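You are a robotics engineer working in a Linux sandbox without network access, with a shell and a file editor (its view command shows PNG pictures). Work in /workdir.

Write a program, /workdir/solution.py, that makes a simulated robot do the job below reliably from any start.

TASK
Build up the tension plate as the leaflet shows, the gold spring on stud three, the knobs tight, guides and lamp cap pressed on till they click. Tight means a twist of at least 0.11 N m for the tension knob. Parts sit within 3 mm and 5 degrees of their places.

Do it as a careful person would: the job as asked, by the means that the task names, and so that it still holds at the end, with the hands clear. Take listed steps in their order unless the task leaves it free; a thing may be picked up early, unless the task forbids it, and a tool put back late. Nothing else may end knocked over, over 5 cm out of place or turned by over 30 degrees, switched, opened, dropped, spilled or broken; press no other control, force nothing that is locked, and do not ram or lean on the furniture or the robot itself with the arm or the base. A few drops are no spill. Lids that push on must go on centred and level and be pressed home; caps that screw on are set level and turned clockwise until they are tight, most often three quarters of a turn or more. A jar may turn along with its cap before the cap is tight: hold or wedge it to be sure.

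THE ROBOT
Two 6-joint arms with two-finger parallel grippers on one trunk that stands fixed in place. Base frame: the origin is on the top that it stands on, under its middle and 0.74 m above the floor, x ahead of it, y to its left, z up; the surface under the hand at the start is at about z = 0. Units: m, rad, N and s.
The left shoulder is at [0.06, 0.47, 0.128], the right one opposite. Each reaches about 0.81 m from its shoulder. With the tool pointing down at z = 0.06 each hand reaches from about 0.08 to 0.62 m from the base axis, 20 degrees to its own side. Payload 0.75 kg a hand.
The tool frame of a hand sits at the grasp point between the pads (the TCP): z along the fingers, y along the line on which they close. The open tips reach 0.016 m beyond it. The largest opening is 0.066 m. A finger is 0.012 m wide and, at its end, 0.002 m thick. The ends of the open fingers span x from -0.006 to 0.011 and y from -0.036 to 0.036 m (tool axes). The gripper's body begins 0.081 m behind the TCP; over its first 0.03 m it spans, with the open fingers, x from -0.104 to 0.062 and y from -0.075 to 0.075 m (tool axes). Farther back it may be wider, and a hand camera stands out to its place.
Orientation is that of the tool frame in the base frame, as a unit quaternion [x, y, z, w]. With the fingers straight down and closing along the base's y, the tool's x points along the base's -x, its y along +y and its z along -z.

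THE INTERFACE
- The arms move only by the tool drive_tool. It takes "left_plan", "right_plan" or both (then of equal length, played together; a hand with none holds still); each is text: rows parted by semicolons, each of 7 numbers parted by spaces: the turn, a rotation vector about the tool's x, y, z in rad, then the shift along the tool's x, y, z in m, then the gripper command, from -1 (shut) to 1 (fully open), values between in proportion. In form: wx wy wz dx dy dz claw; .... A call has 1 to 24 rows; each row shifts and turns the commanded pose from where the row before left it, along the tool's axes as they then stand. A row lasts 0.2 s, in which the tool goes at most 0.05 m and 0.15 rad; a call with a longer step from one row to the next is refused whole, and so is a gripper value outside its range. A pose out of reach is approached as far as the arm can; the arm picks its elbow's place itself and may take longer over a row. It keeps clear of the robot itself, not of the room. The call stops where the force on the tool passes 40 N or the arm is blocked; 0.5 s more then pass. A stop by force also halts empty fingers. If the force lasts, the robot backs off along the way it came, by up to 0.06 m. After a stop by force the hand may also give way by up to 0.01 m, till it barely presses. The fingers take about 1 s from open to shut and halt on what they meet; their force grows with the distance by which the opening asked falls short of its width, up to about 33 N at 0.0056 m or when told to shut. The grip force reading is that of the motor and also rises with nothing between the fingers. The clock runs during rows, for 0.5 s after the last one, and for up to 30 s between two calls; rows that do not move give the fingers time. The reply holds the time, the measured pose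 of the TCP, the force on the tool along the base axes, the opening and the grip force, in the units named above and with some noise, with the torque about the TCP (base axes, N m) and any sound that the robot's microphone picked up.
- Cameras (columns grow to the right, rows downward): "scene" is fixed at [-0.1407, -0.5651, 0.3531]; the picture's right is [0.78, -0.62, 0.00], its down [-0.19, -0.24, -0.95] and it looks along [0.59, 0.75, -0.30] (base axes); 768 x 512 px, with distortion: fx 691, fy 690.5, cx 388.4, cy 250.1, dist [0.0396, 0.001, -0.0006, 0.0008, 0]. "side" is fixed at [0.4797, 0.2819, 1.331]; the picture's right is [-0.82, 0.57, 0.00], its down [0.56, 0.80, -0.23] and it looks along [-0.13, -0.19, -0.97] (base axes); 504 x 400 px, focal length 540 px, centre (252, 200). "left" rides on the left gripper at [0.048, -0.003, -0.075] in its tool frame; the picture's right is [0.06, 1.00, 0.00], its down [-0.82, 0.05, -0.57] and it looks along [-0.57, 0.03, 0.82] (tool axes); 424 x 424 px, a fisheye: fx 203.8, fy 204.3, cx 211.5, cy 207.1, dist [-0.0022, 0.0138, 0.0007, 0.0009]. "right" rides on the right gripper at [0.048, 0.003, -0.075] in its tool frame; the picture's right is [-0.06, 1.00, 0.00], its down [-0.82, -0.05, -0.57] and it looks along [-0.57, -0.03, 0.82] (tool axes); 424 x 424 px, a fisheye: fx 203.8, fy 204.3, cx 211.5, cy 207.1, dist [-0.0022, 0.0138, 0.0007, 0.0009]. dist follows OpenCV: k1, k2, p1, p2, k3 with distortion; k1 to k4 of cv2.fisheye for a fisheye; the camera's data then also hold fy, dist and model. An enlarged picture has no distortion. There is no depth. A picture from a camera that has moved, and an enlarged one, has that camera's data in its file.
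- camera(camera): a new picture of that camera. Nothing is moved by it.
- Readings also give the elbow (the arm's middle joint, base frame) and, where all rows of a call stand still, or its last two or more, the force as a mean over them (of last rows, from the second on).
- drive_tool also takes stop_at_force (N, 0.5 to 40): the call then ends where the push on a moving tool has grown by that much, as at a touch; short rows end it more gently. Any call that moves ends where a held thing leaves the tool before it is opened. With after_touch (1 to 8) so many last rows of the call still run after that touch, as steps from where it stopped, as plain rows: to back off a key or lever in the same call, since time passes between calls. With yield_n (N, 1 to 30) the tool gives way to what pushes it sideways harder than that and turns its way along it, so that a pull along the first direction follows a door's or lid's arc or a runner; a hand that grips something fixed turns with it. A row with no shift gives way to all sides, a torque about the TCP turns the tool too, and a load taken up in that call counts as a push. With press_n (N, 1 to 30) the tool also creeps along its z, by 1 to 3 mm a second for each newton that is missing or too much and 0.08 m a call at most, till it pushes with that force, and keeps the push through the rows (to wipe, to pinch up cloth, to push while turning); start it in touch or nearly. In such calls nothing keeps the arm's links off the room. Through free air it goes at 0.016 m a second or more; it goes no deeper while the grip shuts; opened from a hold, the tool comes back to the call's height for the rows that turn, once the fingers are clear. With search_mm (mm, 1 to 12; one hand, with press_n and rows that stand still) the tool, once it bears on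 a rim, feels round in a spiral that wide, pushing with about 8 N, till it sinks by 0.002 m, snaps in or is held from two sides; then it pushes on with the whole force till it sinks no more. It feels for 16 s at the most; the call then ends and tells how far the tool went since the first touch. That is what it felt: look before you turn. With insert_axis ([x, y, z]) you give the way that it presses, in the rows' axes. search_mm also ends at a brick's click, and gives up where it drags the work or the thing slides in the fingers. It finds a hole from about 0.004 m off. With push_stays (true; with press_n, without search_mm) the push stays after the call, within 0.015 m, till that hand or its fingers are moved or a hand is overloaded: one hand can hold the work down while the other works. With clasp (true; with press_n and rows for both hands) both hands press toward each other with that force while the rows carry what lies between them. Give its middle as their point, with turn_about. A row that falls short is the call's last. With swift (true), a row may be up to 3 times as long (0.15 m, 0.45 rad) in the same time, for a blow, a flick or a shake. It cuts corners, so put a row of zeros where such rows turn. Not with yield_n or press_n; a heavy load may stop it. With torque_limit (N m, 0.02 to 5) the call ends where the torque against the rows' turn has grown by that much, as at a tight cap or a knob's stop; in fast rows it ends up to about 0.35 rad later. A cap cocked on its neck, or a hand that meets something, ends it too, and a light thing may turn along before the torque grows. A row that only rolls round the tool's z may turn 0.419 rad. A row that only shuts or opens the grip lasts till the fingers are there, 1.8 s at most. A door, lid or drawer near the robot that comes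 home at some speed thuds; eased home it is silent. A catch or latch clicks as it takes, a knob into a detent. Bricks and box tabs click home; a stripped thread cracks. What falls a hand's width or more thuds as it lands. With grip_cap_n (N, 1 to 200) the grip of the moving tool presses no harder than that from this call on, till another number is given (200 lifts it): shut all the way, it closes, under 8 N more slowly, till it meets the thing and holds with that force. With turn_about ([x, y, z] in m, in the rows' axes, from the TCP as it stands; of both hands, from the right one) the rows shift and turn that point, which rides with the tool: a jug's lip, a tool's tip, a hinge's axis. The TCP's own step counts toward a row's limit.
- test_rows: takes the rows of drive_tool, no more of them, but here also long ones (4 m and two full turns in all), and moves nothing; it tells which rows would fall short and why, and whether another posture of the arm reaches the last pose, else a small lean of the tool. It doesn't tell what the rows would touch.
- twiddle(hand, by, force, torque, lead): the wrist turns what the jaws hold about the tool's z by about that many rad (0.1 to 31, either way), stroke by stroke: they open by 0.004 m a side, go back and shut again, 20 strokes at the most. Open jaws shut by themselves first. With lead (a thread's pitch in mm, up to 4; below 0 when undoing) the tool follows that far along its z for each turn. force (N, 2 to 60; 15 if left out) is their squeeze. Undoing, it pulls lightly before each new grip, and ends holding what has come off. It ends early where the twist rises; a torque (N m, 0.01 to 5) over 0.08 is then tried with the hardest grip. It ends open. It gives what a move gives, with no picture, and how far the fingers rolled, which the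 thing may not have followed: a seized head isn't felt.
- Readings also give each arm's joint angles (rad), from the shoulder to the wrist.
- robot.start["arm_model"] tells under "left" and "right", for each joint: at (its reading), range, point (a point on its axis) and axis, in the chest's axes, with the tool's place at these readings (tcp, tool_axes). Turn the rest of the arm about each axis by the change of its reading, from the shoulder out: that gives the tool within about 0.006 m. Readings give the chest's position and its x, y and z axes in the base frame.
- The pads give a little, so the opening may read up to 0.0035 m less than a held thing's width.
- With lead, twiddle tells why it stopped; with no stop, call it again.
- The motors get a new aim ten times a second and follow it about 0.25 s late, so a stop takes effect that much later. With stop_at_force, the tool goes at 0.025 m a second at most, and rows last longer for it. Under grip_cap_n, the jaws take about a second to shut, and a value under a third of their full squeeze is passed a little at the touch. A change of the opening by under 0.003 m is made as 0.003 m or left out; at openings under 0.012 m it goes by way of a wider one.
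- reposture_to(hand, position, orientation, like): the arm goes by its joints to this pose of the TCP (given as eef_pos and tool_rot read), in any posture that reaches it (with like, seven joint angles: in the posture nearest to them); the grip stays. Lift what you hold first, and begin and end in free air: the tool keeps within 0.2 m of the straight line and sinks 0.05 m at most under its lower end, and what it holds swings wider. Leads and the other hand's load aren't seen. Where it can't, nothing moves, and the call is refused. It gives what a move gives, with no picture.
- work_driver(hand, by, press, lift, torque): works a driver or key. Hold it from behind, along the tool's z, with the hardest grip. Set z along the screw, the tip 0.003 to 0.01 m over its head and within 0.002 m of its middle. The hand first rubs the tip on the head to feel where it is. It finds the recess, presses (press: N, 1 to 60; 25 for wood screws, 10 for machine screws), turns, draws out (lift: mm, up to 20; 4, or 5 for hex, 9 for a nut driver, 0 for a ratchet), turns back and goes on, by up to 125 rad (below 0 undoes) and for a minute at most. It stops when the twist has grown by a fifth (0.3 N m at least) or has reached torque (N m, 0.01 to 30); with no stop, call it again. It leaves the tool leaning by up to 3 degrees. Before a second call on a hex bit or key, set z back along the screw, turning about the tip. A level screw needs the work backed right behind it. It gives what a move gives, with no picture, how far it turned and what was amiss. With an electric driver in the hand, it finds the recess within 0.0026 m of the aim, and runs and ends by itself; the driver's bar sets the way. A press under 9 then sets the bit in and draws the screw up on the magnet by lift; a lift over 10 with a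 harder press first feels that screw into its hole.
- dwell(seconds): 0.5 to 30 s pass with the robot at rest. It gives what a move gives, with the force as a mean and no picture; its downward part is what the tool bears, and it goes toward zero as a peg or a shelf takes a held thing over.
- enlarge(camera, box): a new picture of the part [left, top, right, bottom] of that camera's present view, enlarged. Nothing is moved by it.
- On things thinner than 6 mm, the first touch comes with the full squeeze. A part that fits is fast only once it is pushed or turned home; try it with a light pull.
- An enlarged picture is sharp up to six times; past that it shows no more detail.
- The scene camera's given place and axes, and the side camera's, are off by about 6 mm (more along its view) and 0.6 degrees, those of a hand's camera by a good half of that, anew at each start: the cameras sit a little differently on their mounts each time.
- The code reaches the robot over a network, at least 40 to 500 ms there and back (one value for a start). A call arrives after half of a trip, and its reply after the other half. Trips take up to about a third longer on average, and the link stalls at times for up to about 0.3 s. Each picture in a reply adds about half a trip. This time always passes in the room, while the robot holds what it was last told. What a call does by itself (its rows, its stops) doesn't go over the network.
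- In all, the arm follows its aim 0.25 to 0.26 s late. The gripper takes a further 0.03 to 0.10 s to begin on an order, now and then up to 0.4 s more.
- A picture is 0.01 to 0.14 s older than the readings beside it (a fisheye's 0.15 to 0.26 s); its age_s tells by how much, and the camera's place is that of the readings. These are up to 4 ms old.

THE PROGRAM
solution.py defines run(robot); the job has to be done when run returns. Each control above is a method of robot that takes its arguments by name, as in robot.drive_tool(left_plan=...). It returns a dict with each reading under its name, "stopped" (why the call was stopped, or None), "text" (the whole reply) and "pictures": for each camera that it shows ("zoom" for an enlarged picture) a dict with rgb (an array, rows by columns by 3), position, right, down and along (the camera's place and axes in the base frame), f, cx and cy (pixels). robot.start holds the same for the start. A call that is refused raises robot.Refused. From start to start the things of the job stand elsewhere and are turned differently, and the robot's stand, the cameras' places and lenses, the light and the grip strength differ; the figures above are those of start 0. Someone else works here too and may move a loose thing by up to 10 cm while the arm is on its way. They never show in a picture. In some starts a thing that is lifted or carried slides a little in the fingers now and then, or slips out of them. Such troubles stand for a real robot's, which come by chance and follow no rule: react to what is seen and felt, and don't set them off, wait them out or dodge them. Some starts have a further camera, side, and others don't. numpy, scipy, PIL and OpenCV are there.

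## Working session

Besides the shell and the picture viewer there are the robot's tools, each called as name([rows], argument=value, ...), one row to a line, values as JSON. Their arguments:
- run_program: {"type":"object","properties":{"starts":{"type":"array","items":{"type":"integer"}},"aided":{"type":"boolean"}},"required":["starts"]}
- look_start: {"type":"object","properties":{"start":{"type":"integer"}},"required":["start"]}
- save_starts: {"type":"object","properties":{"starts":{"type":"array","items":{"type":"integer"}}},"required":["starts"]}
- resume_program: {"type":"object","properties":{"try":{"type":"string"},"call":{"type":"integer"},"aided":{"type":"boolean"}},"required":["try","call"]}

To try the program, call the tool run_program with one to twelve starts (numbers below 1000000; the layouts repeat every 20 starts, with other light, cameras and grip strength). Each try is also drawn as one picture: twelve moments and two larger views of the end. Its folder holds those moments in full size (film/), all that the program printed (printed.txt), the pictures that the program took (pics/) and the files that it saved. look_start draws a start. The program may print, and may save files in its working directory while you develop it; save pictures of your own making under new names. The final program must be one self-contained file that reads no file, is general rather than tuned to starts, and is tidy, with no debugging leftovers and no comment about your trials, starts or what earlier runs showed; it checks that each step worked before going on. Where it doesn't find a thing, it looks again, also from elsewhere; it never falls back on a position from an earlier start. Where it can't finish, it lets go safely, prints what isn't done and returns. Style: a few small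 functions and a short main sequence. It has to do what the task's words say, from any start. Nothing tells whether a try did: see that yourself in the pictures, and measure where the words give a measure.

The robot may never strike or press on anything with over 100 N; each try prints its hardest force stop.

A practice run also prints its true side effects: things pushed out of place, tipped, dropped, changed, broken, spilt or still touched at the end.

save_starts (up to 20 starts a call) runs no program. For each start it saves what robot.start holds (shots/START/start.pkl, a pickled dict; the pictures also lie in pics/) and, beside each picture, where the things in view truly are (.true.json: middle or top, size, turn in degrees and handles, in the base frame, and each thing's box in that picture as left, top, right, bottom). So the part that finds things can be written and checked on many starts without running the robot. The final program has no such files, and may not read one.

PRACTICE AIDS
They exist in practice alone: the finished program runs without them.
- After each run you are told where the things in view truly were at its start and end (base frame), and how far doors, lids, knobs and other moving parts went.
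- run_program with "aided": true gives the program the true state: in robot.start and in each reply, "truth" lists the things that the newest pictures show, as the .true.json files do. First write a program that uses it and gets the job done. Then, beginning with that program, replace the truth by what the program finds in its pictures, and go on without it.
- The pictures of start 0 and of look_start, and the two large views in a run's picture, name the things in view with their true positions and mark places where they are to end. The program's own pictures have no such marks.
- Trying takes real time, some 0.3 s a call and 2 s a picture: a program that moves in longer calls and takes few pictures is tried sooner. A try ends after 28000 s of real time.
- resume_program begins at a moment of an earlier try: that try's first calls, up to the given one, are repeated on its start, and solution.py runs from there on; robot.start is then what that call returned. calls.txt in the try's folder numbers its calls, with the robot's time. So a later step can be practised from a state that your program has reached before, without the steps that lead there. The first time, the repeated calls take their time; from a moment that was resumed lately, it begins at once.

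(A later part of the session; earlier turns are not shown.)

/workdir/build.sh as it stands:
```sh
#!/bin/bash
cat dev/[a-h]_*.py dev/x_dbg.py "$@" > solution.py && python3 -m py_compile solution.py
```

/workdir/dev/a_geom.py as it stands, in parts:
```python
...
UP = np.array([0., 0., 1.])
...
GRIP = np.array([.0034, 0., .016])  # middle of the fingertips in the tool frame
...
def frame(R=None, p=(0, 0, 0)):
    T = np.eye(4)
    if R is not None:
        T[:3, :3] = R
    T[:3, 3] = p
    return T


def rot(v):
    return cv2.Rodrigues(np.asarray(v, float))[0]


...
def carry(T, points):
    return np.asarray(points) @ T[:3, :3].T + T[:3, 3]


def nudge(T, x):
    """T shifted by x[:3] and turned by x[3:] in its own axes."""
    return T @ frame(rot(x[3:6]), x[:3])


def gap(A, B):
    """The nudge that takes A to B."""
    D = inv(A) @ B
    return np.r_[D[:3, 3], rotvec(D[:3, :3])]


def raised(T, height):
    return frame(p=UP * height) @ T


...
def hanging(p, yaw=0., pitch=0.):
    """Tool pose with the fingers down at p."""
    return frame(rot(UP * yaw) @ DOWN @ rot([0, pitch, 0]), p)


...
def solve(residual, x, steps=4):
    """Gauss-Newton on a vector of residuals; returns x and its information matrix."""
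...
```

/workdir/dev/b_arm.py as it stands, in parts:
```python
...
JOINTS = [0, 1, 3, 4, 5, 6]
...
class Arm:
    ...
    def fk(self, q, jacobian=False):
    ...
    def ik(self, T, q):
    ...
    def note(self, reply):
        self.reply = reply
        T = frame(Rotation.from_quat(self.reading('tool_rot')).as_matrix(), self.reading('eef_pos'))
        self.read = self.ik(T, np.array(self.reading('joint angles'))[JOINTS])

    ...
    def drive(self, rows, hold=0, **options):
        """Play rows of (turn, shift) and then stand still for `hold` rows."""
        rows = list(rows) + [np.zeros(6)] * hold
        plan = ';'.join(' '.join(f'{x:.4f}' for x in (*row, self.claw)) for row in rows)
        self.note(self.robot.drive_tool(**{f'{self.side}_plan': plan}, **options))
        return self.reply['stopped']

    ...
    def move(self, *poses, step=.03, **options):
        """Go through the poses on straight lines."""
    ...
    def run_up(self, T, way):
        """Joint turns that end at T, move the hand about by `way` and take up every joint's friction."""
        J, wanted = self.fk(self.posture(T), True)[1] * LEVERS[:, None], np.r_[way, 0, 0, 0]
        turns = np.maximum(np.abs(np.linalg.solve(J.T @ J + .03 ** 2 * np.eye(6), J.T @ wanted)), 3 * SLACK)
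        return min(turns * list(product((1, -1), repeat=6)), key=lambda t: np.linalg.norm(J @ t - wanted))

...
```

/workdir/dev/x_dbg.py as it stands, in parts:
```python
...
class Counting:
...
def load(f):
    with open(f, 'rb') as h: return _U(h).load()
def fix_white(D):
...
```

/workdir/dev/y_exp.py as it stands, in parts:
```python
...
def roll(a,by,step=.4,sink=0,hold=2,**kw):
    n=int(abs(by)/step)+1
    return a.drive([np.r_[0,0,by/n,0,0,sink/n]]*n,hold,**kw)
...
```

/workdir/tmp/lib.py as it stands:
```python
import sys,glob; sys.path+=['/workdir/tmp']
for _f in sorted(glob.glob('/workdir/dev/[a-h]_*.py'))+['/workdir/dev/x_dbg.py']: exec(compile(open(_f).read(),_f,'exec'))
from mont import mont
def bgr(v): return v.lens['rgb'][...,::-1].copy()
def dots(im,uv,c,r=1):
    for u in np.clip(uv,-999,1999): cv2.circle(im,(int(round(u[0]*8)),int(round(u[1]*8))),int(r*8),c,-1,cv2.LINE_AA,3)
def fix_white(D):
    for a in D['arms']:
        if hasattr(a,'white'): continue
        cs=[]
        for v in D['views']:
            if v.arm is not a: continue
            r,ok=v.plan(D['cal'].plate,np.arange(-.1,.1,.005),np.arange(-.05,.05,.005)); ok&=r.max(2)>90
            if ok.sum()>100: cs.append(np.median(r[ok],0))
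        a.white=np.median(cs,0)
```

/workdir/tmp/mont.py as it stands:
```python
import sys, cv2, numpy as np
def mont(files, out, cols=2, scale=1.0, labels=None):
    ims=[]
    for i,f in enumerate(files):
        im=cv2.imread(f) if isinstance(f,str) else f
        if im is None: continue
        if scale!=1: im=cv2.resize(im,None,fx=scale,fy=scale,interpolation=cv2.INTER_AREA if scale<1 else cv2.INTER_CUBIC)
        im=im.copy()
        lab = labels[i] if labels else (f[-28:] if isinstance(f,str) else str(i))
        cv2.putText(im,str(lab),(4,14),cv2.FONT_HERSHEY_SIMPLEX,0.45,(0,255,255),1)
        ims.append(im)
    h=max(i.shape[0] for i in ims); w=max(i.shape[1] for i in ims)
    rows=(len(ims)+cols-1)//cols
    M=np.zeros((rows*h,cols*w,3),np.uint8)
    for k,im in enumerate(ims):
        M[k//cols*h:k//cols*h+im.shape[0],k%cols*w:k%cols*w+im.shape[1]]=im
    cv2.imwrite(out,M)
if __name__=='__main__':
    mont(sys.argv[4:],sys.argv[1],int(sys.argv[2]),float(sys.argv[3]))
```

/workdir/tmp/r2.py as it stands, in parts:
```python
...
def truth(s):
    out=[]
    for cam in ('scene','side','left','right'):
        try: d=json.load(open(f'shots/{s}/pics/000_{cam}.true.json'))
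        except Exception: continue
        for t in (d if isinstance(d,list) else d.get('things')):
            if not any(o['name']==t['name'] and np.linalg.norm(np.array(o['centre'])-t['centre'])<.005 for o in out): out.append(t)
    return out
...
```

resume_program(try="013_start19", call=82)

```text
start 19: the program ran to its end; ended at 528 s after 153 calls; force stops 1, the hardest at 44 N; side effects: none; picture: runs/017_start19/film.png
truly, at the start (base frame, m): tension plate middle [0.367, 0.161, 0.039], turned -174.0 degrees; felt washer middle [0.289, 0.509, 0.027], turned 0.0 degrees; tension disc middle [0.359, 0.508, 0.029], turned 0.0 degrees; spring seat middle [0.429, 0.508, 0.029], turned 0.0 degrees; spring middle [0.358, -0.086, 0.03], turned 0.0 degrees; felt washer middle [0.289, 0.447, 0.027], turned 0.0 degrees; tension disc middle [0.359, 0.446, 0.029], turned 0.0 degrees; spring seat middle [0.429, 0.446, 0.029], turned 0.0 degrees; spring middle [0.358, 0.038, 0.03], turned 0.0 degrees; felt washer middle [0.289, 0.385, 0.027], turned 0.0 degrees; tension disc middle [0.359, 0.384, 0.029], turned 0.0 degrees; spring seat middle [0.429, 0.384, 0.029], turned 0.0 degrees; spring middle [0.358, -0.024, 0.03], turned 0.0 degrees; tension knob middle [0.428, 0.038, 0.031], turned 0.0 degrees; thread guide middle [0.515, 0.219, 0.013], turned 44.0 degrees; tension knob middle [0.428, -0.024, 0.031], turned 0.0 degrees
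truly, at the end (base frame, m): tension plate middle [0.367, 0.161, 0.039], turned -174.0 degrees; felt washer middle [0.289, 0.509, 0.027], turned 0.0 degrees; tension disc middle [0.359, 0.508, 0.029], turned 0.0 degrees; spring seat middle [0.429, 0.508, 0.029], turned 0.0 degrees; spring middle [0.358, -0.086, 0.03], turned 0.0 degrees; felt washer middle [0.289, 0.447, 0.027], turned 0.0 degrees; tension disc middle [0.359, 0.446, 0.029], turned 0.0 degrees; spring seat middle [0.429, 0.446, 0.029], turned 0.0 degrees; spring middle [0.358, 0.038, 0.03], turned 0.0 degrees; felt washer middle [0.289, 0.385, 0.027], turned 0.0 degrees; tension disc middle [0.359, 0.384, 0.029], turned 0.0 degrees; spring seat middle [0.429, 0.384, 0.029], turned 0.0 degrees; spring middle [0.358, -0.024, 0.03], turned 0.0 degrees; tension knob middle [0.428, 0.038, 0.031], turned 0.0 degrees; thread guide middle [0.515, 0.219, 0.013], turned 44.0 degrees; tension knob middle [0.428, -0.024, 0.031], turned 0.0 degrees
 -2.0) dq [ 0.  3.  2.  1. -4.  2.]
   wait (0.0 -0.4 -2.2) shut (0.1 -0.8 -2.5) lift (-1.7 0.4 -2.4) (-2.3 -1.4 -1.0) (-0.6 -0.3 5.6) (-1.8 -1.6 16.2)
left 0.53 ru [ 12.  30.  27. -12. -33.  15.] (4.6 0.9 26.9) (3.2 1.4 10.5) (1.2 0.7 4.3) (1.1 0.5 1.6) (-0.6 -0.7 -0.9) (-2.2 -0.1 -1.9) (-0.3 -0.8 -3.3) (-0.1 -0.1 -3.4) dq [  5.   6.   2. -11.  -3.   5.]
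   wait (-0.3 -0.1 -3.6) shut (-0.9 0.9 -3.5) lift (-0.6 0.6 -3.2) (-1.5 -0.1 0.9) (-1.0 1.7 4.8) (-2.2 0.1 13.3)
left 0.56 ru [ 12.  30.  26. -12. -28.  15.] (1.9 -0.3 27.9) (1.5 0.1 19.9) (0.7 0.3 8.8) (0.8 0.3 4.4) (-0.5 1.7 -2.5) (0.1 0.8 -2.6) (-0.1 0.7 -3.0) (-0.1 -1.6 -3.2) (-0.2 -1.6 -3.3) dq [ 4.  4.  4. -4. -9.  5.]
   wait (-0.3 -1.7 -3.5) shut (0.0 -2.0 -4.9) lift (-1.1 -1.0 -4.9) (-0.5 -1.6 -2.0) (-0.6 -1.8 2.7) (-0.8 -1.6 12.9)
left 0.575 ru [ 12.  30.  26. -12. -26.  15.] (1.8 -0.1 23.2) (2.5 2.1 18.4) (2.4 1.9 12.6) (0.6 1.2 0.8) (-1.1 -0.4 -1.3) (-0.9 -0.7 -1.4) (-0.9 -0.8 -1.5) (1.0 0.4 -1.7) (0.8 0.4 -1.9) dq [  5.   0.   6. -16.  -8.   9.]
   wait (0.7 0.5 -2.2) shut (1.1 -0.2 -2.9) lift (0.5 0.2 -2.8) (0.3 1.7 -0.4) (0.9 0.4 5.6) (0.9 -0.5 18.1)
left 0.59 ru [-12.  30.  24.  12. -21. -15.] (-3.0 -4.5 19.1) (-4.4 -5.0 6.9) (-2.4 -2.0 3.3) (-0.3 -0.3 2.3) (-0.0 0.3 -1.9) dq [-2. -1.  8.  4. -5.  1.]
   wait (0.1 0.5 -2.2) shut (0.1 0.8 -2.4) lift (-1.1 2.5 -5.7) (0.6 2.0 0.3) (-0.5 0.3 2.7) (0.3 2.1 16.3)
right 0.36 ru [-12.  39.  35.  12. -54. -15.] (4.1 -2.7 24.6) (1.2 -0.5 9.7) (0.3 -0.2 3.1) (-1.2 0.3 0.4) (0.0 0.9 -0.2) (0.1 0.4 -0.4) dq [ 2.  2. -0. -1. -1. -3.]
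   wait (0.1 -0.2 -0.6) shut (-0.1 0.2 -1.3) lift (-2.0 -0.6 -0.7) (-0.5 -1.4 3.7) (-0.6 0.9 8.5) (-1.3 0.6 18.1)
right 0.53 ru [ 12.  30.  27. -12. -33.  15.] (3.4 -0.6 23.1) (2.4 -0.4 9.7) (0.8 -0.0 4.7) (-0.0 -1.0 0.0) (-0.5 -0.2 -1.5) (-0.7 -0.1 -1.6) (-0.3 0.7 -3.7) (-0.3 -0.7 -3.8) (0.0 -0.4 -3.8) dq [ 3.  5.  4. -8. -4.  7.]
   wait (0.0 -0.2 -3.9) shut (0.3 0.5 -4.1) lift (-1.7 -1.2 -3.9) (-0.9 -0.3 0.3) (0.3 -0.6 4.5) (-1.0 0.8 10.8)
right 0.575 ru [-12.  30.  26.  12. -26. -15.] (1.3 6.0 39.6) (2.0 5.2 38.6) (2.4 4.6 37.7) dq [ 15. -66.  -6. -25. -16.  -6.]
   wait (2.5 4.5 37.8) shut (2.9 3.9 37.9) lift (2.1 3.6 39.8) (2.1 3.9 41.9) (3.1 4.4 48.8) (1.8 3.7 58.4)
right 0.59 ru [-12.  30.  25.  12. -22. -15.] (-5.0 6.9 20.8) (-3.9 4.4 5.5) (-1.5 1.5 1.5) (0.1 0.1 -0.7) dq [ 0. -4. 10. -0. -9.  2.]
   wait (0.1 -0.1 -1.1) shut (-1.0 -1.9 -1.9) lift (-0.8 -1.6 -4.2) (-0.7 -1.8 -3.2) (-0.4 -2.9 8.8) (-1.6 -3.3 16.6)
```

```bash
cd /workdir; cat runs/017_start19/printed.txt | cut -c1-280
```

```text
left 0.36 ru [ 12.  40.  35. -12. -55.  15.] (-2.1 0.4 23.0) (-1.3 0.0 8.8) (0.2 0.3 3.0) (-0.6 0.3 0.8) (-1.0 0.3 0.2) (-1.1 0.3 0.0) (-0.0 -0.3 -1.3) dq [ 4.  1.  3. -5. -6.  5.]
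   wait (-0.1 -0.4 -1.4) shut (-0.1 -1.2 -1.2) lift (-1.5 -0.3 0.6) (-2.4 -0.0 1.9) (-0.2 -1.0 9.5) (0.5 -1.1 20.0)
left 0.46 ru [ 12.  33.  28. -12. -41.  15.] (2.8 0.4 24.5) (1.7 2.4 9.8) (0.9 0.7 3.1) (-1.7 0.9 -1.6) (-0.2 0.5 -1.9) (-0.5 -0.0 -1.9) (0.0 -0.3 -2.0) dq [ 0.  3.  2.  1. -4.  2.]
   wait (0.0 -0.4 -2.2) shut (0.1 -0.8 -2.5) lift (-1.7 0.4 -2.4) (-2.3 -1.4 -1.0) (-0.6 -0.3 5.6) (-1.8 -1.6 16.2)
left 0.53 ru [ 12.  30.  27. -12. -33.  15.] (4.6 0.9 26.9) (3.2 1.4 10.5) (1.2 0.7 4.3) (1.1 0.5 1.6) (-0.6 -0.7 -0.9) (-2.2 -0.1 -1.9) (-0.3 -0.8 -3.3) (-0.1 -0.1 -3.4) dq [  5.   6.   2. -11.  -3.   5.]
   wait (-0.3 -0.1 -3.6) shut (-0.9 0.9 -3.5) lift (-0.6 0.6 -3.2) (-1.5 -0.1 0.9) (-1.0 1.7 4.8) (-2.2 0.1 13.3)
left 0.56 ru [ 12.  30.  26. -12. -28.  15.] (1.9 -0.3 27.9) (1.5 0.1 19.9) (0.7 0.3 8.8) (0.8 0.3 4.4) (-0.5 1.7 -2.5) (0.1 0.8 -2.6) (-0.1 0.7 -3.0) (-0.1 -1.6 -3.2) (-0.2 -1.6 -3.3) dq [ 4.  4.  4. -4. -9.  5.]
   wait (-0.3 -1.7 -3.5) shut (0.0 -2.0 -4.9) lift (-1.1 -1.0 -4.9) (-0.5 -1.6 -2.0) (-0.6 -1.8 2.7) (-0.8 -1.6 12.9)
left 0.575 ru [ 12.  30.  26. -12. -26.  15.] (1.8 -0.1 23.2) (2.5 2.1 18.4) (2.4 1.9 12.6) (0.6 1.2 0.8) (-1.1 -0.4 -1.3) (-0.9 -0.7 -1.4) (-0.9 -0.8 -1.5) (1.0 0.4 -1.7) (0.8 0.4 -1.9) dq [  5.   0.   6. -16.  -8.   9.]
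   wait (0.7 0.5 -2.2) shut (1.1 -0.2 -2.9) lift (0.5 0.2 -2.8) (0.3 1.7 -0.4) (0.9 0.4 5.6) (0.9 -0.5 18.1)
left 0.59 ru [-12.  30.  24.  12. -21. -15.] (-3.0 -4.5 19.1) (-4.4 -5.0 6.9) (-2.4 -2.0 3.3) (-0.3 -0.3 2.3) (-0.0 0.3 -1.9) dq [-2. -1.  8.  4. -5.  1.]
   wait (0.1 0.5 -2.2) shut (0.1 0.8 -2.4) lift (-1.1 2.5 -5.7) (0.6 2.0 0.3) (-0.5 0.3 2.7) (0.3 2.1 16.3)
right 0.36 ru [-12.  39.  35.  12. -54. -15.] (4.1 -2.7 24.6) (1.2 -0.5 9.7) (0.3 -0.2 3.1) (-1.2 0.3 0.4) (0.0 0.9 -0.2) (0.1 0.4 -0.4) dq [ 2.  2. -0. -1. -1. -3.]
   wait (0.1 -0.2 -0.6) shut (-0.1 0.2 -1.3) lift (-2.0 -0.6 -0.7) (-0.5 -1.4 3.7) (-0.6 0.9 8.5) (-1.3 0.6 18.1)
right 0.53 ru [ 12.  30.  27. -12. -33.  15.] (3.4 -0.6 23.1) (2.4 -0.4 9.7) (0.8 -0.0 4.7) (-0.0 -1.0 0.0) (-0.5 -0.2 -1.5) (-0.7 -0.1 -1.6) (-0.3 0.7 -3.7) (-0.3 -0.7 -3.8) (0.0 -0.4 -3.8) dq [ 3.  5.  4. -8. -4.  7.]
   wait (0.0 -0.2 -3.9) shut (0.3 0.5 -4.1) lift (-1.7 -1.2 -3.9) (-0.9 -0.3 0.3) (0.3 -0.6 4.5) (-1.0 0.8 10.8)
right 0.575 ru [-12.  30.  26.  12. -26. -15.] (1.3 6.0 39.6) (2.0 5.2 38.6) (2.4 4.6 37.7) dq [ 15. -66.  -6. -25. -16.  -6.]
   wait (2.5 4.5 37.8) shut (2.9 3.9 37.9) lift (2.1 3.6 39.8) (2.1 3.9 41.9) (3.1 4.4 48.8) (1.8 3.7 58.4)
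right 0.59 ru [-12.  30.  25.  12. -22. -15.] (-5.0 6.9 20.8) (-3.9 4.4 5.5) (-1.5 1.5 1.5) (0.1 0.1 -0.7) dq [ 0. -4. 10. -0. -9.  2.]
   wait (0.1 -0.1 -1.1) shut (-1.0 -1.9 -1.9) lift (-0.8 -1.6 -4.2) (-0.7 -1.8 -3.2) (-0.4 -2.9 8.8) (-1.6 -3.3 16.6)
```

```bash
cd /workdir && cat > tmp/j1.py <<'EOF'
exec(open('tmp/lib.py').read())
D=load('runs/013_start19/state82.pkl'); L=pickle.load(open('runs/017_start19/log.pkl','rb'))
a=D['arms'][0]; prev=a.read.copy(); k=0
for n,name,kw,r in L:
    if 'left_plan' not in kw: continue
    rows=np.array([[float(x) for x in row.split()] for row in kw['left_plan'].split(';')])
    T=a.fk(prev)
    for row in rows: T=nudge(T,np.r_[row[3:6],row[:3]])
    dc=a.ik(T,prev)-prev; a.note(r); dq=a.read-prev; prev=a.read.copy()
    if np.abs(dc).max()>.12: print('--- travel'); k+=1; continue
    if 2<k<10: print('%2d'%len(rows),' | '.join('%5.1f %5.1f'%(c*1e3,q*1e3) for c,q in zip(dc,dq)))
EOF
python3 tmp/j1.py
```

```text
--- travel
--- travel
--- travel
 3   6.2   1.3 |  17.4  19.1 |  24.9  23.0 |  -4.7  -1.3 | -17.1 -18.7 |   8.3   4.6
 3   5.5   6.7 |   7.6  11.0 |   8.7   2.9 |  -3.8  -7.5 |  -5.3   1.9 |   5.7   7.6
 3   1.6   1.0 |   1.3  -0.3 |   8.1   9.6 |   0.1  -1.0 |  -7.4 -11.0 |   1.3  -0.7
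 3   1.9   3.4 |   1.8   3.8 |   1.2   1.9 |  -0.0   1.2 |   0.3   0.7 |   3.0   3.4
 3   0.0   2.7 |   0.2   2.3 |  -0.3  -0.0 |  -3.6  -4.0 |  -0.4   7.0 |   1.5   3.0
 3  -0.0   0.6 |  -0.2   2.1 |   0.3   0.8 |  -5.9  -3.9 |  -7.7  -9.8 |   1.8   1.4
 3   0.1  -0.7 |  -0.1  -0.2 |   0.2   0.8 |  -3.4  -1.8 |  -0.1   0.4 |   1.4  -0.5
 7   0.0  -0.3 |   0.0   1.1 |   0.0  -1.2 |   0.0   1.0 |   0.0   1.8 |   0.0  -0.4
 7   0.0   1.0 |   0.0  -0.4 |   0.0   0.6 |   0.0  -4.2 |   0.0   4.5 |   0.0   1.3
 3   0.0   0.5 |  -4.6   0.1 | -11.0  -1.1 |   0.0  -1.0 |  10.1  -0.7 |  -0.2  -1.4
 3  -1.7   0.2 |  -6.6   0.6 | -11.3 -14.9 |   4.0   4.9 |  15.7  18.7 |   5.7   4.7
 3  -0.9  -0.9 |  -4.1   0.2 | -13.5 -13.3 |  -7.2  -6.1 |  15.5  18.6 |  -8.8  -3.3
 3   1.5   0.8 |  -7.5  -2.4 | -28.1 -24.3 |   7.2   7.3 |  31.0  27.4 |  -0.5   0.8
 7   0.0  -0.4 |   0.0  -1.8 |   0.0  -8.9 |   0.0   0.8 |   0.0   7.9 |   0.0  -0.9
 4  -0.6   0.4 |  -5.8  -1.3 | -87.4 -82.1 |  -7.9  -6.9 |  90.7  87.3 |  -1.6   1.7
--- travel
 3   2.2  -0.6 |  17.0  -1.9 |  26.2  30.4 |  -2.6   1.3 | -19.5 -26.9 |   6.9  -1.4
 3   2.9   4.2 |  19.9  18.9 |   4.6   3.7 |  -3.6  -8.1 |  -1.8  -0.4 |   7.9   6.7
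 3   1.0  -0.2 |  11.2   3.8 |   0.8   8.1 |  -0.0  -0.2 |  -0.9  -8.9 |   5.4   8.5
 3   1.1   0.6 |   6.3  16.3 |   0.6  -5.1 |  -0.1  -1.0 |   0.2  13.0 |  -0.2   2.5
 3   1.2   0.1 |  -0.4  -0.2 |   0.8   0.5 |   0.0   0.6 |  -7.2  -5.9 |  -0.2   0.2
 3   1.4   0.4 |  -0.2  -0.3 |   0.5   1.8 |  -0.1  -0.0 |  -2.4  -1.6 |   0.2  -1.5
 3   0.8   3.2 |  -0.1   0.7 |   0.3  -0.7 |  -0.0  -0.6 |  -2.6  -7.1 |   0.0   1.4
 3   0.1   0.1 |  -0.2  -0.3 |   0.4   0.9 |  -4.8   0.0 |  -0.2  -0.6 |   0.1   0.2
 7   0.0   0.4 |   0.0   2.7 |   0.0  -4.0 |   0.0  -0.3 |   0.0   4.1 |   0.0   0.2
 7   0.0  -0.3 |   0.0  -3.1 |   0.0  10.2 |   0.0   0.5 |   0.0 -12.9 |   0.0  -1.7
 3   0.0   0.6 |  -1.4   1.6 |  -9.6  -2.9 |   0.0  -0.9 |   7.0   9.7 |  -0.0  -1.9
 3  -1.9  -0.3 |  -7.6   0.4 | -12.6 -10.4 |   4.2   0.5 |  10.1   7.4 |   6.0   7.5
 3  -0.5   0.4 |  -2.2  -0.2 | -17.3 -15.4 |   0.4  -0.0 |  16.2  15.5 |  -9.2  -2.3
 3  -0.3   0.1 |  -1.6   2.1 | -36.4 -37.7 |   0.3  -0.4 |  33.8  38.3 |  -3.0  -3.7
 7   0.0  -1.0 |   0.0   0.9 |   0.0 -13.1 |   0.0   1.9 |   0.0   5.2 |   0.0  -7.6
 4   1.2   0.1 |  27.4   4.2 | -111.1 -95.8 |  -6.8  -1.1 | 105.5 100.3 |  16.2   9.6
--- travel
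 3   5.0   0.2 |  13.0  -2.8 |  22.6  21.1 |  -9.5 -10.0 | -15.2 -14.3 |   6.0  -0.1
 3   4.9  -0.5 |  15.6   3.1 |   8.7  13.7 |  -3.7   2.0 |  -6.2 -12.9 |   6.4   0.3
 3   6.2   6.2 |  15.6  23.5 |   1.3  -2.9 |  -5.8  -7.9 |   0.1   5.6 |   7.4   4.7
 3   2.0   6.6 |   1.3   1.5 |  -0.2   4.3 |   0.1  -5.5 |  -1.3  -3.2 |   4.9  15.0
 3   0.1   0.2 |  -0.5  -0.3 |   0.8   0.8 |  -3.8  -0.0 |  -2.7  -2.5 |  -0.0   0.2
 3  -0.0   0.9 |  -0.5   2.6 |   0.9  -4.3 |  -4.9  -2.0 |  -1.2   3.7 |   0.0   0.6
 3  -0.0  -0.8 |  -0.5  -1.1 |   0.9   2.9 |  -4.9  -8.1 |  -1.2  -5.8 |   0.0  -1.0
 3   1.9   0.2 |  -0.6  -0.9 |   1.2   2.2 |  -0.1   0.0 |  -0.7  -1.3 |   0.1   0.3
 7   0.0  -0.0 |   0.0   1.4 |   0.0  -1.5 |   0.0   0.0 |   0.0   2.1 |   0.0  -0.1
 7   0.0   0.5 |   0.0  -0.3 |   0.0   2.7 |   0.0  -0.0 |   0.0  -6.4 |   0.0   0.7
 3   0.1   0.2 |   1.5   2.7 | -10.1  -5.1 |  -0.0   0.1 |   6.7   8.4 |  -0.1  -0.2
 3  -0.8  -0.2 |  -7.8  -1.2 | -12.6  -5.9 |  -0.4  -4.0 |  10.4  11.1 |  -0.1  -1.0
 3   0.2   0.3 |   8.4   2.4 | -26.3 -24.7 |   3.7   1.9 |  17.8  16.3 |   4.3   2.0
 3  -1.0  -0.2 |  12.9   5.0 | -44.9 -50.9 |   1.6   3.7 |  37.6  41.8 |  -5.4   0.2
 7   0.0   0.4 |   0.0  -1.2 |   0.0   1.7 |   0.0   0.0 |   0.0  -2.5 |   0.0   0.5
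--- travel
--- travel
 3  -8.0  -0.5 |  11.0  18.1 |  18.0   7.1 |   5.9   7.5 | -10.6  -3.0 |  -8.6   1.5
 3  -7.7  -5.8 |   0.9  -3.0 |  12.5  17.9 |   1.3  -1.3 |  -8.2 -10.8 |  -9.7  -7.4
 3  -4.9  -4.8 |   3.7   0.6 |   0.8   2.2 |   2.2  -0.2 |  -1.5  -3.0 |  -6.1  -4.7
 3  -1.4  -3.9 |   3.4   5.1 |  -0.3   4.5 |   2.7   7.4 |  -0.1  -3.1 |  -3.0  -2.6
 7   0.0  -0.4 |   0.0  -0.8 |   0.0   2.6 |   0.0  -0.0 |   0.0  -1.7 |   0.0  -0.3
 7   0.0  -0.2 |   0.0   2.7 |   0.0  -4.4 |   0.0  -0.1 |   0.0   4.3 |   0.0  -8.4
 3   0.1  -1.0 |   8.5   8.9 |  -9.3  -5.3 |   0.1   0.8 |   7.8  13.3 |   0.4  -1.1
 3   5.2   0.8 | -12.4   5.5 | -20.7 -30.7 |  -2.5  -6.0 |  12.9  17.2 |   9.0   8.9
 3   0.2   0.3 |  -1.8  -0.0 | -29.0  -8.0 |   6.7   8.4 |  19.0   4.8 |  -8.6   1.4
 3  -0.5  -0.3 |  33.3   8.0 | -77.2 -61.4 |  -7.1  -8.0 |  57.4  49.4 |  -8.3  -5.9
 7   0.0   0.4 |   0.0  -0.6 |   0.0   1.0 |   0.0  -0.1 |   0.0  -3.2 |   0.0   0.5
 4  -2.5   0.7 | -62.6 -32.2 | -23.5 -42.4 |   7.3  -0.3 |  12.4  26.3 |  -2.7  -9.7
--- travel
--- travel
```

```bash
cd /workdir && cat > tmp/j2.py <<'EOF'
exec(open('tmp/lib.py').read())
D=load('runs/013_start19/state82.pkl'); L=pickle.load(open('runs/017_start19/log.pkl','rb'))
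a=D['arms'][0]; b=D['arms'][1]; prev=None; k=0; E=[]; R=[]
for n,name,kw,r in L:
    if 'left_plan' not in kw: continue
    b.note(r); R.append(np.r_[b.read,np.array(r['right_joint angles'])[JOINTS],r['right_eef_pos'],r['right_tool_rot']])
    rows=np.array([[float(x) for x in row.split()] for row in kw['left_plan'].split(';')])
    a.note(r); q=np.array(r['left_joint angles'])[JOINTS]; E.append(a.read-q)
    if prev is not None:
        T=a.fk(prev)
        for row in rows: T=nudge(T,np.r_[row[3:6],row[:3]])
        dc=a.ik(T,prev)-prev; dq=q-prev
        if np.abs(dc).max()>.12: k+=1
        elif 2<k<6: print('%2d'%len(rows),' | '.join('%5.1f %3.0f'%(c*1e3,q*1e3) for c,q in zip(dc,dq)),'  ik-rep',(E[-1]*1e3).round())
    prev=q
print(np.std(E,0)*1e3,np.mean(E,0)*1e3); R=np.array(R); print('idle arm sd',R[10:].std(0)*1e3)
EOF
python3 tmp/j2.py
```

```text
 3   2.3   0 |  17.1  -1 |  26.1  30 |  -2.7   0 | -19.5 -26 |   6.9   0   ik-rep [ 0. -1. -1.  0. -0. -1.]
 3   2.9   4 |  19.9  19 |   4.6   1 |  -3.6  -9 |  -1.8   1 |   7.9   4   ik-rep [ 0. -1.  2.  1. -1.  2.]
 3   1.0   1 |  11.1   5 |   0.9   7 |  -0.0   0 |  -0.9  -7 |   5.4  10   ik-rep [-1. -2.  3.  1. -3.  0.]
 3   1.1   0 |   6.2  14 |   0.7  -1 |  -0.1   0 |   0.1   9 |  -0.2   2   ik-rep [-0. -0. -1. -0.  1.  1.]
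 3   1.2   0 |  -0.4   0 |   0.8   1 |   0.0   0 |  -7.2  -7 |  -0.2   0   ik-rep [-0. -0. -1.  0.  2.  1.]
 3   1.4   0 |  -0.2   0 |   0.5  -1 |  -0.1   0 |  -2.4   0 |   0.2   0   ik-rep [ 0. -1.  1.  0.  0. -0.]
 3   0.8   4 |  -0.1   0 |   0.3   1 |  -0.0   0 |  -2.6  -7 |   0.0   0   ik-rep [-1.  0. -0. -0.  0.  1.]
 3   0.1   0 |  -0.2   0 |   0.4  -1 |  -4.8   0 |  -0.2   0 |   0.1   0   ik-rep [-1. -0.  1. -0. -0.  1.]
 7   0.0   0 |   0.0   2 |   0.0   0 |   0.0   0 |   0.0   0 |   0.0   0   ik-rep [-0.  1. -3. -0.  4.  1.]
 7   0.0   0 |   0.0  -2 |   0.0   5 |   0.0   0 |   0.0  -9 |   0.0   0   ik-rep [-0. -0.  3.  0. -0. -0.]
 3   0.0   0 |  -1.4   2 |  -9.6  -2 |   0.0   0 |   7.0   9 |  -0.0  -2   ik-rep [ 0. -1.  2. -1.  1. -0.]
 3  -1.9   0 |  -7.7   0 | -12.6  -9 |   4.2   0 |  10.0   9 |   6.0   7   ik-rep [-0. -1.  0. -0. -1.  0.]
 3  -0.5   0 |  -2.1   0 | -17.4 -15 |   0.4   0 |  16.2  14 |  -9.2  -3   ik-rep [ 0. -1.  0. -0.  0.  1.]
 3  -0.3   0 |  -1.6   2 | -36.4 -37 |   0.3   0 |  33.8  38 |  -3.0  -4   ik-rep [ 1. -1. -1. -1.  1.  1.]
 7   0.0   0 |   0.0   0 |   0.0 -12 |   0.0   0 |   0.0   4 |   0.0  -5   ik-rep [-1.  0. -2.  1.  2. -1.]
 4   1.2   0 |  27.1   5 | -110.6 -98 |  -6.8  -2 | 105.2 101 |  16.2  10   ik-rep [-0. -0.  0.  2.  1. -2.]
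 3   5.0   0 |  13.0  -1 |  22.7  19 |  -9.5  -9 | -15.3 -12 |   6.0   0   ik-rep [-1. -2.  4. -1. -3.  1.]
 3   4.9   0 |  15.5   1 |   8.9  16 |  -3.7   0 |  -6.3 -14 |   6.4   0   ik-rep [-2. -0.  1.  1. -2.  1.]
 3   6.1   5 |  15.6  23 |   1.5   0 |  -5.8  -9 |  -0.0   3 |   7.4   5   ik-rep [-0.  0. -2.  2.  1.  1.]
 3   2.0   7 |   1.3   4 |  -0.2   0 |   0.1  -3 |  -1.3   0 |   4.9  18   ik-rep [-1. -2.  3. -0. -3. -2.]
 3   0.1   0 |  -0.5   0 |   0.8   0 |  -3.8   0 |  -2.7  -3 |  -0.0   0   ik-rep [-1. -3.  4. -0. -2. -2.]
 3  -0.0   0 |  -0.5   0 |   0.9   0 |  -4.9   0 |  -1.2   0 |   0.0   0   ik-rep [ 0.  0. -1. -2.  2. -1.]
 3  -0.0   0 |  -0.5   0 |   0.9   0 |  -4.9 -11 |  -1.2  -4 |   0.0   0   ik-rep [-1. -1.  2.  1. -0. -2.]
 3   1.9   0 |  -0.6   0 |   1.2   2 |  -0.1   0 |  -0.7   0 |   0.1   0   ik-rep [-0. -2.  2.  1. -1. -2.]
 7   0.0   0 |   0.0   0 |   0.0   0 |   0.0   0 |   0.0   0 |   0.0   0   ik-rep [-0. -1.  1.  1.  1. -2.]
 7   0.0   0 |   0.0   0 |   0.0   3 |   0.0   2 |   0.0  -5 |   0.0   0   ik-rep [ 0. -1.  1. -1. -1. -1.]
 3   0.0   0 |   1.5   0 | -10.1  -2 |  -0.0   0 |   6.7   4 |  -0.1   0   ik-rep [ 0.  2. -2. -1.  4. -2.]
 3  -0.8   0 |  -8.0   1 | -12.3 -10 |  -0.4  -5 |  10.3  15 |  -0.1   0   ik-rep [-0. -0.  2. -0. -0. -3.]
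 3   0.2   0 |   8.4   2 | -26.4 -21 |   3.7   3 |  17.8  14 |   4.3   0   ik-rep [ 0.  0. -2. -1.  2. -1.]
 3  -1.0   2 |  12.8   4 | -44.6 -52 |   1.6   2 |  37.4  42 |  -5.4   0   ik-rep [-2.  1. -1.  0.  2. -0.]
 7   0.0   0 |   0.0   1 |   0.0   0 |   0.0   0 |   0.0   0 |   0.0   0   ik-rep [-2. -1.  1.  0. -1.  0.]
[0.67 1.19 2.03 0.97 1.8  1.15] [-0.34 -0.25  0.63  0.18 -0.21 -0.02]
idle arm sd [0.56 0.46 0.65 0.02 0.28 1.49 1.25 0.99 0.9  0.   0.   1.34 0.14 0.12 0.1  1.01 0.   0.   0.  ]
```

```bash
cd /workdir && cat > dev/exp8.py <<'EOF'
def cycle(a,ru,fix,rows,hold):
    aim=a.read+a.lead
    qs=[aim,aim-ru/2+fix/2,aim-ru+fix,aim-ru+fix]+[aim+fix-ru*t for t in rows]
    P=[a.fk(q) for q in qs]
    return a.drive([np.roll(gap(x,y),3) for x,y in zip(P,P[1:])],hold)
def run(robot):
    robot=Counting(robot); D=load('/workdir/runs/013_start19/state82.pkl'); fix_white(D)
    for a in D['arms']: a.robot=robot
    rng=np.random.default_rng(1); a=D['arms'][0]
    for d in (.40,.52,.575):
        az=.8; r=np.sqrt(d*d-(.11+.216-.128)**2)
        p=a.shoulder*[1,1,0]+[r*np.cos(az),-a.sign*r*np.sin(az),.11]
        T=hanging(p,rng.uniform(-1.5,1.5))@frame(p=-GRIP)
        ru=a.run_up(T,-UP*.022)*[1,1,1,1.4,1,0]; a.move(raised(T,.04),T)
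        for name,rows,hold in (('fast',(.5,0),2),('mid',(.75,.5,.25,0),2),('ease',(.6,.3,.12,.03,0),2),('slow',np.linspace(.9,0,10),2)):
            out=[]
            for k in range(7):
                F,J=a.fk(a.q,True); miss=p-carry(F,GRIP)
                fix=np.zeros(6) if k>1 else np.linalg.solve(J,np.r_[miss,0,0,0])
                cycle(a,ru,fix,rows,hold); out.append((carry(a.pose,GRIP)-p)*1e3@rot(-UP*az))
            out=np.array(out); print(d,name,' '.join('(%.1f %.1f %.1f)'%tuple(m) for m in out),'sd',out[1:].std(0))
    pickle.dump(robot.log,open('log.pkl','wb'))
EOF
./build.sh dev/y_exp.py dev/exp8.py
```

```text
(no output)
```

resume_program(try="013_start19", call=82)

```text
start 19: the program ran to its end; ended at 500 s after 88 calls; force stops 0; side effects: none; picture: runs/018_start19/film.png
truly, at the start (base frame, m): tension plate middle [0.367, 0.161, 0.039], turned -174.0 degrees; felt washer middle [0.289, 0.509, 0.027], turned 0.0 degrees; tension disc middle [0.359, 0.508, 0.029], turned 0.0 degrees; spring seat middle [0.429, 0.508, 0.029], turned 0.0 degrees; spring middle [0.358, -0.086, 0.03], turned 0.0 degrees; felt washer middle [0.289, 0.447, 0.027], turned 0.0 degrees; tension disc middle [0.359, 0.446, 0.029], turned 0.0 degrees; spring seat middle [0.429, 0.446, 0.029], turned 0.0 degrees; spring middle [0.358, 0.038, 0.03], turned 0.0 degrees; felt washer middle [0.289, 0.385, 0.027], turned 0.0 degrees; tension disc middle [0.359, 0.384, 0.029], turned 0.0 degrees; spring seat middle [0.429, 0.384, 0.029], turned 0.0 degrees; spring middle [0.358, -0.024, 0.03], turned 0.0 degrees; tension knob middle [0.428, 0.038, 0.031], turned 0.0 degrees; thread guide middle [0.515, 0.219, 0.013], turned 44.0 degrees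; tension knob middle [0.428, -0.024, 0.031], turned 0.0 degrees
truly, at the end (base frame, m): tension plate middle [0.367, 0.161, 0.039], turned -174.0 degrees; felt washer middle [0.289, 0.509, 0.027], turned 0.0 degrees; tension disc middle [0.359, 0.508, 0.029], turned 0.0 degrees; spring seat middle [0.429, 0.508, 0.029], turned 0.0 degrees; spring middle [0.358, -0.086, 0.03], turned 0.0 degrees; felt washer middle [0.289, 0.447, 0.027], turned 0.0 degrees; tension disc middle [0.359, 0.446, 0.029], turned 0.0 degrees; spring seat middle [0.429, 0.446, 0.029], turned 0.0 degrees; spring middle [0.358, 0.038, 0.03], turned 0.0 degrees; felt washer middle [0.289, 0.385, 0.027], turned 0.0 degrees; tension disc middle [0.359, 0.384, 0.029], turned 0.0 degrees; spring seat middle [0.429, 0.384, 0.029], turned 0.0 degrees; spring middle [0.358, -0.024, 0.03], turned 0.0 degrees; tension knob middle [0.428, 0.038, 0.031], turned 0.0 degrees; thread guide middle [0.515, 0.219, 0.013], turned 44.0 degrees; tension knob middle [0.428, -0.024, 0.031], turned 0.0 degrees
0.4 fast (-1.1 -0.6 -1.2) (0.8 -0.6 0.3) (0.6 -0.2 0.9) (1.8 -0.3 1.1) (0.3 0.5 1.0) (1.7 0.5 1.4) (1.3 0.4 1.0) sd [0.57 0.4  0.33]
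0.4 mid (-0.4 -0.9 -0.3) (-0.3 0.5 0.6) (-0.4 0.7 0.3) (0.5 0.7 0.3) (0.2 0.4 0.2) (1.1 -0.3 -0.6) (-0.0 -0.5 -0.1) sd [0.51 0.48 0.38]
0.4 ease (-0.4 -0.2 1.0) (1.2 0.3 -0.8) (0.8 0.5 -1.5) (1.0 1.1 -0.5) (1.1 1.0 -0.7) (1.1 0.8 -1.2) (1.4 1.2 0.6) sd [0.16 0.3  0.68]
0.4 slow (0.1 -0.4 -0.4) (-0.1 -0.1 0.1) (-0.1 0.1 -0.2) (-0.3 0.4 0.8) (-0.8 1.2 1.0) (-0.8 0.8 0.6) (-0.7 0.6 2.5) sd [0.31 0.41 0.86]
0.52 fast (-0.3 0.8 0.4) (-0.3 -0.6 -1.9) (-0.2 -0.3 -1.8) (0.2 -2.1 -2.0) (-0.7 -0.8 -2.4) (-0.2 -1.7 -0.8) (-0.2 -1.0 -1.9) sd [0.26 0.63 0.48]
0.52 mid (0.5 0.2 1.1) (-0.4 0.5 -1.7) (-0.5 0.4 -0.8) (0.3 -0.1 -1.2) (0.7 0.2 -1.1) (0.2 -0.5 -0.9) (-0.0 0.0 -0.8) sd [0.43 0.32 0.31]
0.52 ease (0.3 -0.1 -0.6) (-0.1 -0.0 -0.1) (-0.2 0.6 -0.8) (0.3 -0.1 -0.1) (0.5 1.1 -0.9) (-0.3 0.4 -0.5) (-0.1 0.1 -0.8) sd [0.29 0.41 0.34]
0.52 slow (0.2 -0.0 -0.7) (0.0 -0.4 -0.7) (-0.3 -0.8 -0.4) (1.0 -0.7 0.4) (1.3 -1.0 -1.0) (1.1 -1.3 -0.8) (1.0 -0.5 -1.3) sd [0.6  0.32 0.54]
0.575 fast (-0.7 4.1 15.3) (0.5 -0.2 1.6) (-0.2 -1.9 0.2) (0.5 -2.2 1.2) (0.9 -0.9 1.4) (-0.2 -0.1 0.2) (0.3 -1.0 -1.2) sd [0.4  0.76 0.94]
0.575 mid (0.6 0.1 -0.2) (-1.1 -1.4 0.3) (-1.0 -1.5 1.6) (-0.4 -0.8 1.3) (-0.1 -0.1 1.2) (-0.0 -0.2 1.6) (1.2 -0.0 2.1) sd [0.77 0.61 0.56]
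0.575 ease (-3.9 0.0 -3.2) (2.1 -0.1 3.0) (1.9 -0.1 2.3) (2.4 -0.5 2.0) (2.5 -1.7 3.9) (2.9 -0.1 2.5) (2.5 -0.8 2.7) sd [0.29 0.56 0.6 ]
0.575 slow (-1.3 0.6 -1.5) (2.2 -0.2 2.6) (1.3 0.9 -0.1) (1.0 0.8 -0.8) (1.5 1.2 0.1) (0.4 0.8 -0.6) (0.3 0.5 -0.7) sd [0.66 0.45 1.16]
```

```bash
cd /workdir; head -3 runs/018_start19/printed.txt | cut -c1-280
```

```text
0.4 fast (-1.1 -0.6 -1.2) (0.8 -0.6 0.3) (0.6 -0.2 0.9) (1.8 -0.3 1.1) (0.3 0.5 1.0) (1.7 0.5 1.4) (1.3 0.4 1.0) sd [0.57 0.4  0.33]
0.4 mid (-0.4 -0.9 -0.3) (-0.3 0.5 0.6) (-0.4 0.7 0.3) (0.5 0.7 0.3) (0.2 0.4 0.2) (1.1 -0.3 -0.6) (-0.0 -0.5 -0.1) sd [0.51 0.48 0.38]
0.4 ease (-0.4 -0.2 1.0) (1.2 0.3 -0.8) (0.8 0.5 -1.5) (1.0 1.1 -0.5) (1.1 1.0 -0.7) (1.1 0.8 -1.2) (1.4 1.2 0.6) sd [0.16 0.3  0.68]
```

```bash
cd /workdir && cat > tmp/p4.py <<'EOF'
exec(open('tmp/r2.py').read().split("if __name__")[0])
names={}
for s in range(20):
    for t in truth(s): names.setdefault(t['name'],[]).append((s,t['centre'],t['size'],t['yaw']))
print({k:len(v) for k,v in names.items()})
D=load('runs/013_start8/data.pkl'); print([ (c[0] if isinstance(c[0],str) else c[0].name) for c in D['close']] if isinstance(D['close'][0],tuple) else type(D['close'][0]))
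ims=[]
for c in D['close']:
    v=[x for x in c if isinstance(x,View)][0]; n=c[0] if isinstance(c[0],str) else c[0].name
    if 'cap' in n or 'guide' in n or 'gold' in n: ims.append(bgr(v))
for s in (19,7,4): ims.append(cv2.resize(cv2.imread(f'shots/{s}/pics/000_scene.png')[:,256:],(424,424)))
mont(ims,'tmp/a.png',4,.9)
EOF
python3 tmp/p4.py
```

```text
{'tension plate': 20, 'felt washer': 60, 'tension disc': 60, 'spring seat': 60, 'spring': 60, 'tension knob': 40, 'thread guide': 20}Traceback (most recent call last):
  File "/workdir/tmp/p4.py", line 6, in <module>
    D=load('runs/013_start8/data.pkl'); print([ (c[0] if isinstance(c[0],str) else c[0].name) for c in D['close']] if isinstance(D['close'][0],tuple) else type(D['close'][0]))
                                                                                   ^^^^^^^^^
AttributeError: 'dict' object has no attribute 'name'
```

View /workdir/tmp/a.png

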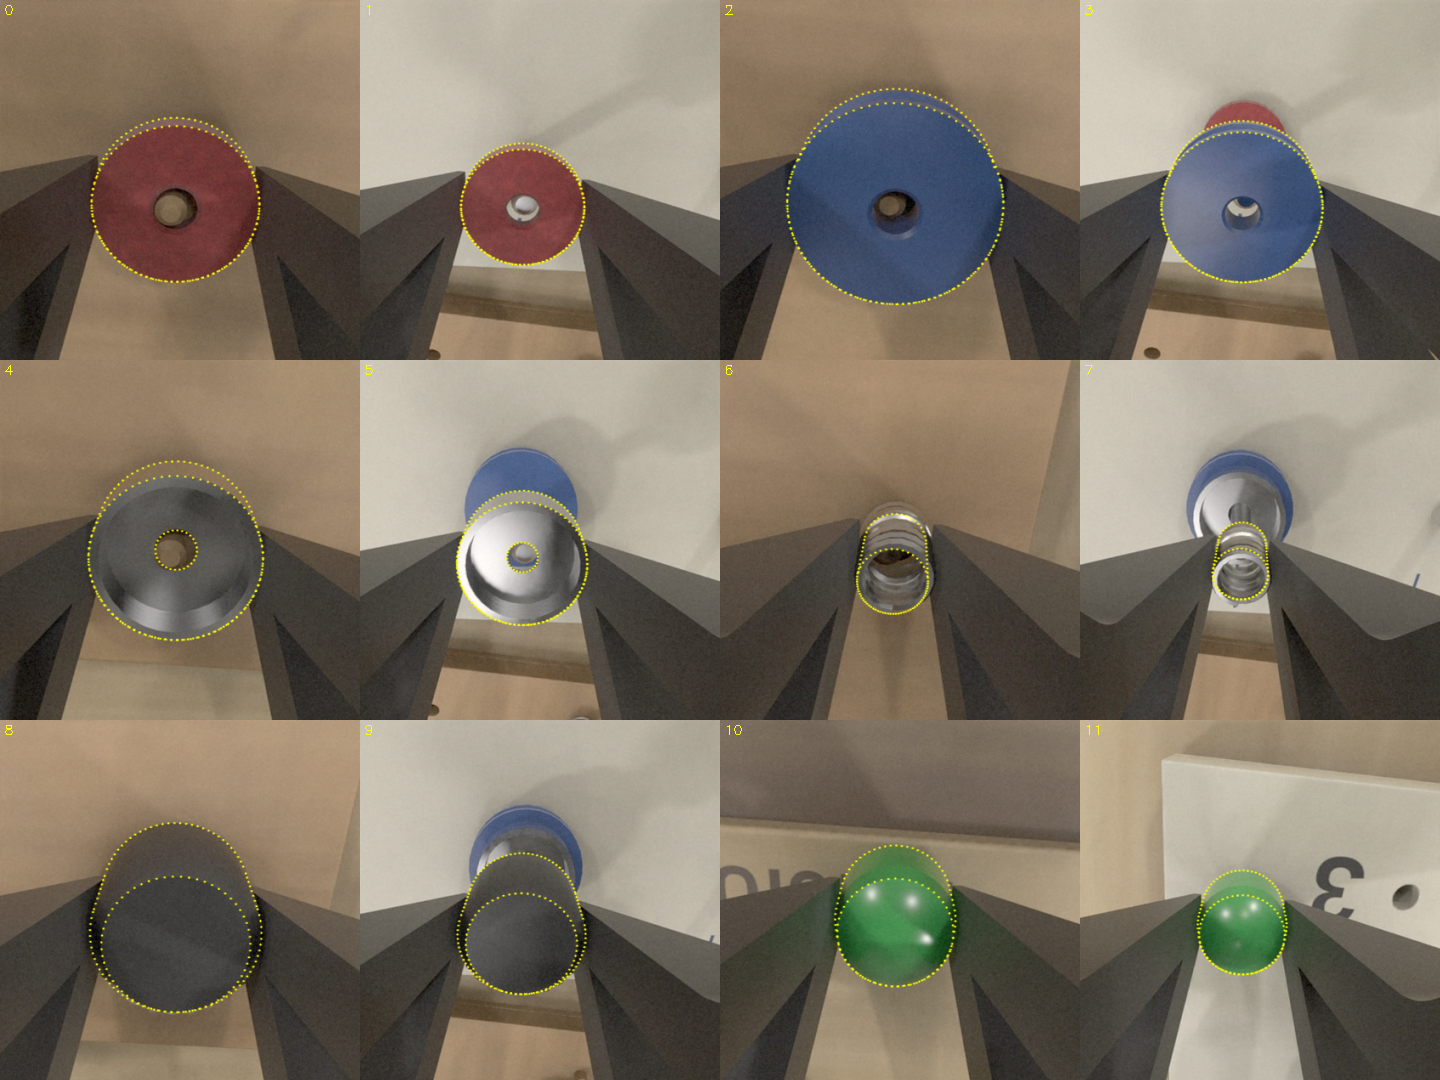

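```bash
cd /workdir && cat > tmp/p4.py <<'EOF'
exec(open('tmp/lib.py').read())
D=load('runs/013_start8/data.pkl')
print([(c[0].get('name'),len(c)) for c in D['close']], D['close'][0][0])
ims=[]
for c in D['close']:
    v=[x for x in c if isinstance(x,View)][0]; n=str(c[0])
    if 'cap' in n or 'guide' in n or 'gold' in n: ims.append(bgr(v))
for s in (19,7,4,8): ims.append(cv2.resize(cv2.imread(f'shots/{s}/pics/000_scene.png')[:,200:712],(424,424)))
mont(ims,'tmp/a.png',4,.9)
EOF
python3 tmp/p4.py; sed -n 1,30p dev/exp4.py | cut -c1-200
```

```text
[('felt washer', 3), ('tension disc', 3), ('spring seat', 3), ('felt washer', 3), ('tension disc', 3), ('spring seat', 3), ('felt washer', 3), ('tension disc', 3), ('spring seat', 3), ('spring', 3), ('spring', 3), ('spring', 3), ('tension knob', 3), ('thread guide', 3), ('tension knob', 3)] {'name': 'felt washer', 'centre': [0.279, 0.316, 0.027], 'size': [0.026, 0.026, 0.004], 'yaw': 0.0, 'tilt': 0, 'foot_top_z': [0.025, 0.029]}
def run(robot):
    robot=Counting(robot); t0=time.process_time()
    arms=[Arm(robot,'left'),Arm(robot,'right')]; D=dict(arms=arms,views=[],close=[])
    try:
        for a in arms: a.park()
        for a in arms[::-1]:
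            D['views']+=sweep(a); print('mount',measure_mount(a),gap(a.given_mount,a.mount)[:3]*1e3)
            if a is arms[1]: a.park()
        plate=find_plate(D['views']); print(plate,time.process_time()-t0)
        cal=D['cal']=Calibration(arms,plate)
        for a in arms:
            cal.extend(a); a.park()
            print(np.degrees(a.offset),cal.x[6:12]*1e3,cal.x[18:24]*1e3,cal.plate[:3,3]*1e3,np.degrees(rotvec(cal.plate[:3,:3])),np.linalg.norm(cal.misses(cal.x),axis=1),time.process_time()-t0)
        save(D,f'state{robot.n}.pkl')
        T=robot.start['truth']; print([t for t in T if t['name']=='tension plate'])
        pl=[t for t in T if t['name']=='tension plate'][0]
        off=cal.plate[:3,3]-pl['centre']; off[2]=0
        for a in arms:
            for t in T:
                p=np.array(t['centre'])+off
                if t is pl or min(arms,key=lambda a:flat_distance(p,a.shoulder)) is not a: continue
                a.travel(hanging([p[0],p[1],t['foot_top_z'][0]+.05],np.random.uniform(-1,1)*(p[0]<.45)),.09)
                box=p+np.array([[x,y,0] for x in(-.025,.025) for y in(-.025,.025)])
                D['close'].append((t,p,a.look(box)))
            a.park()
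    finally:
        save(D,'data.pkl'); pickle.dump(robot.log,open('log.pkl','wb'))
```

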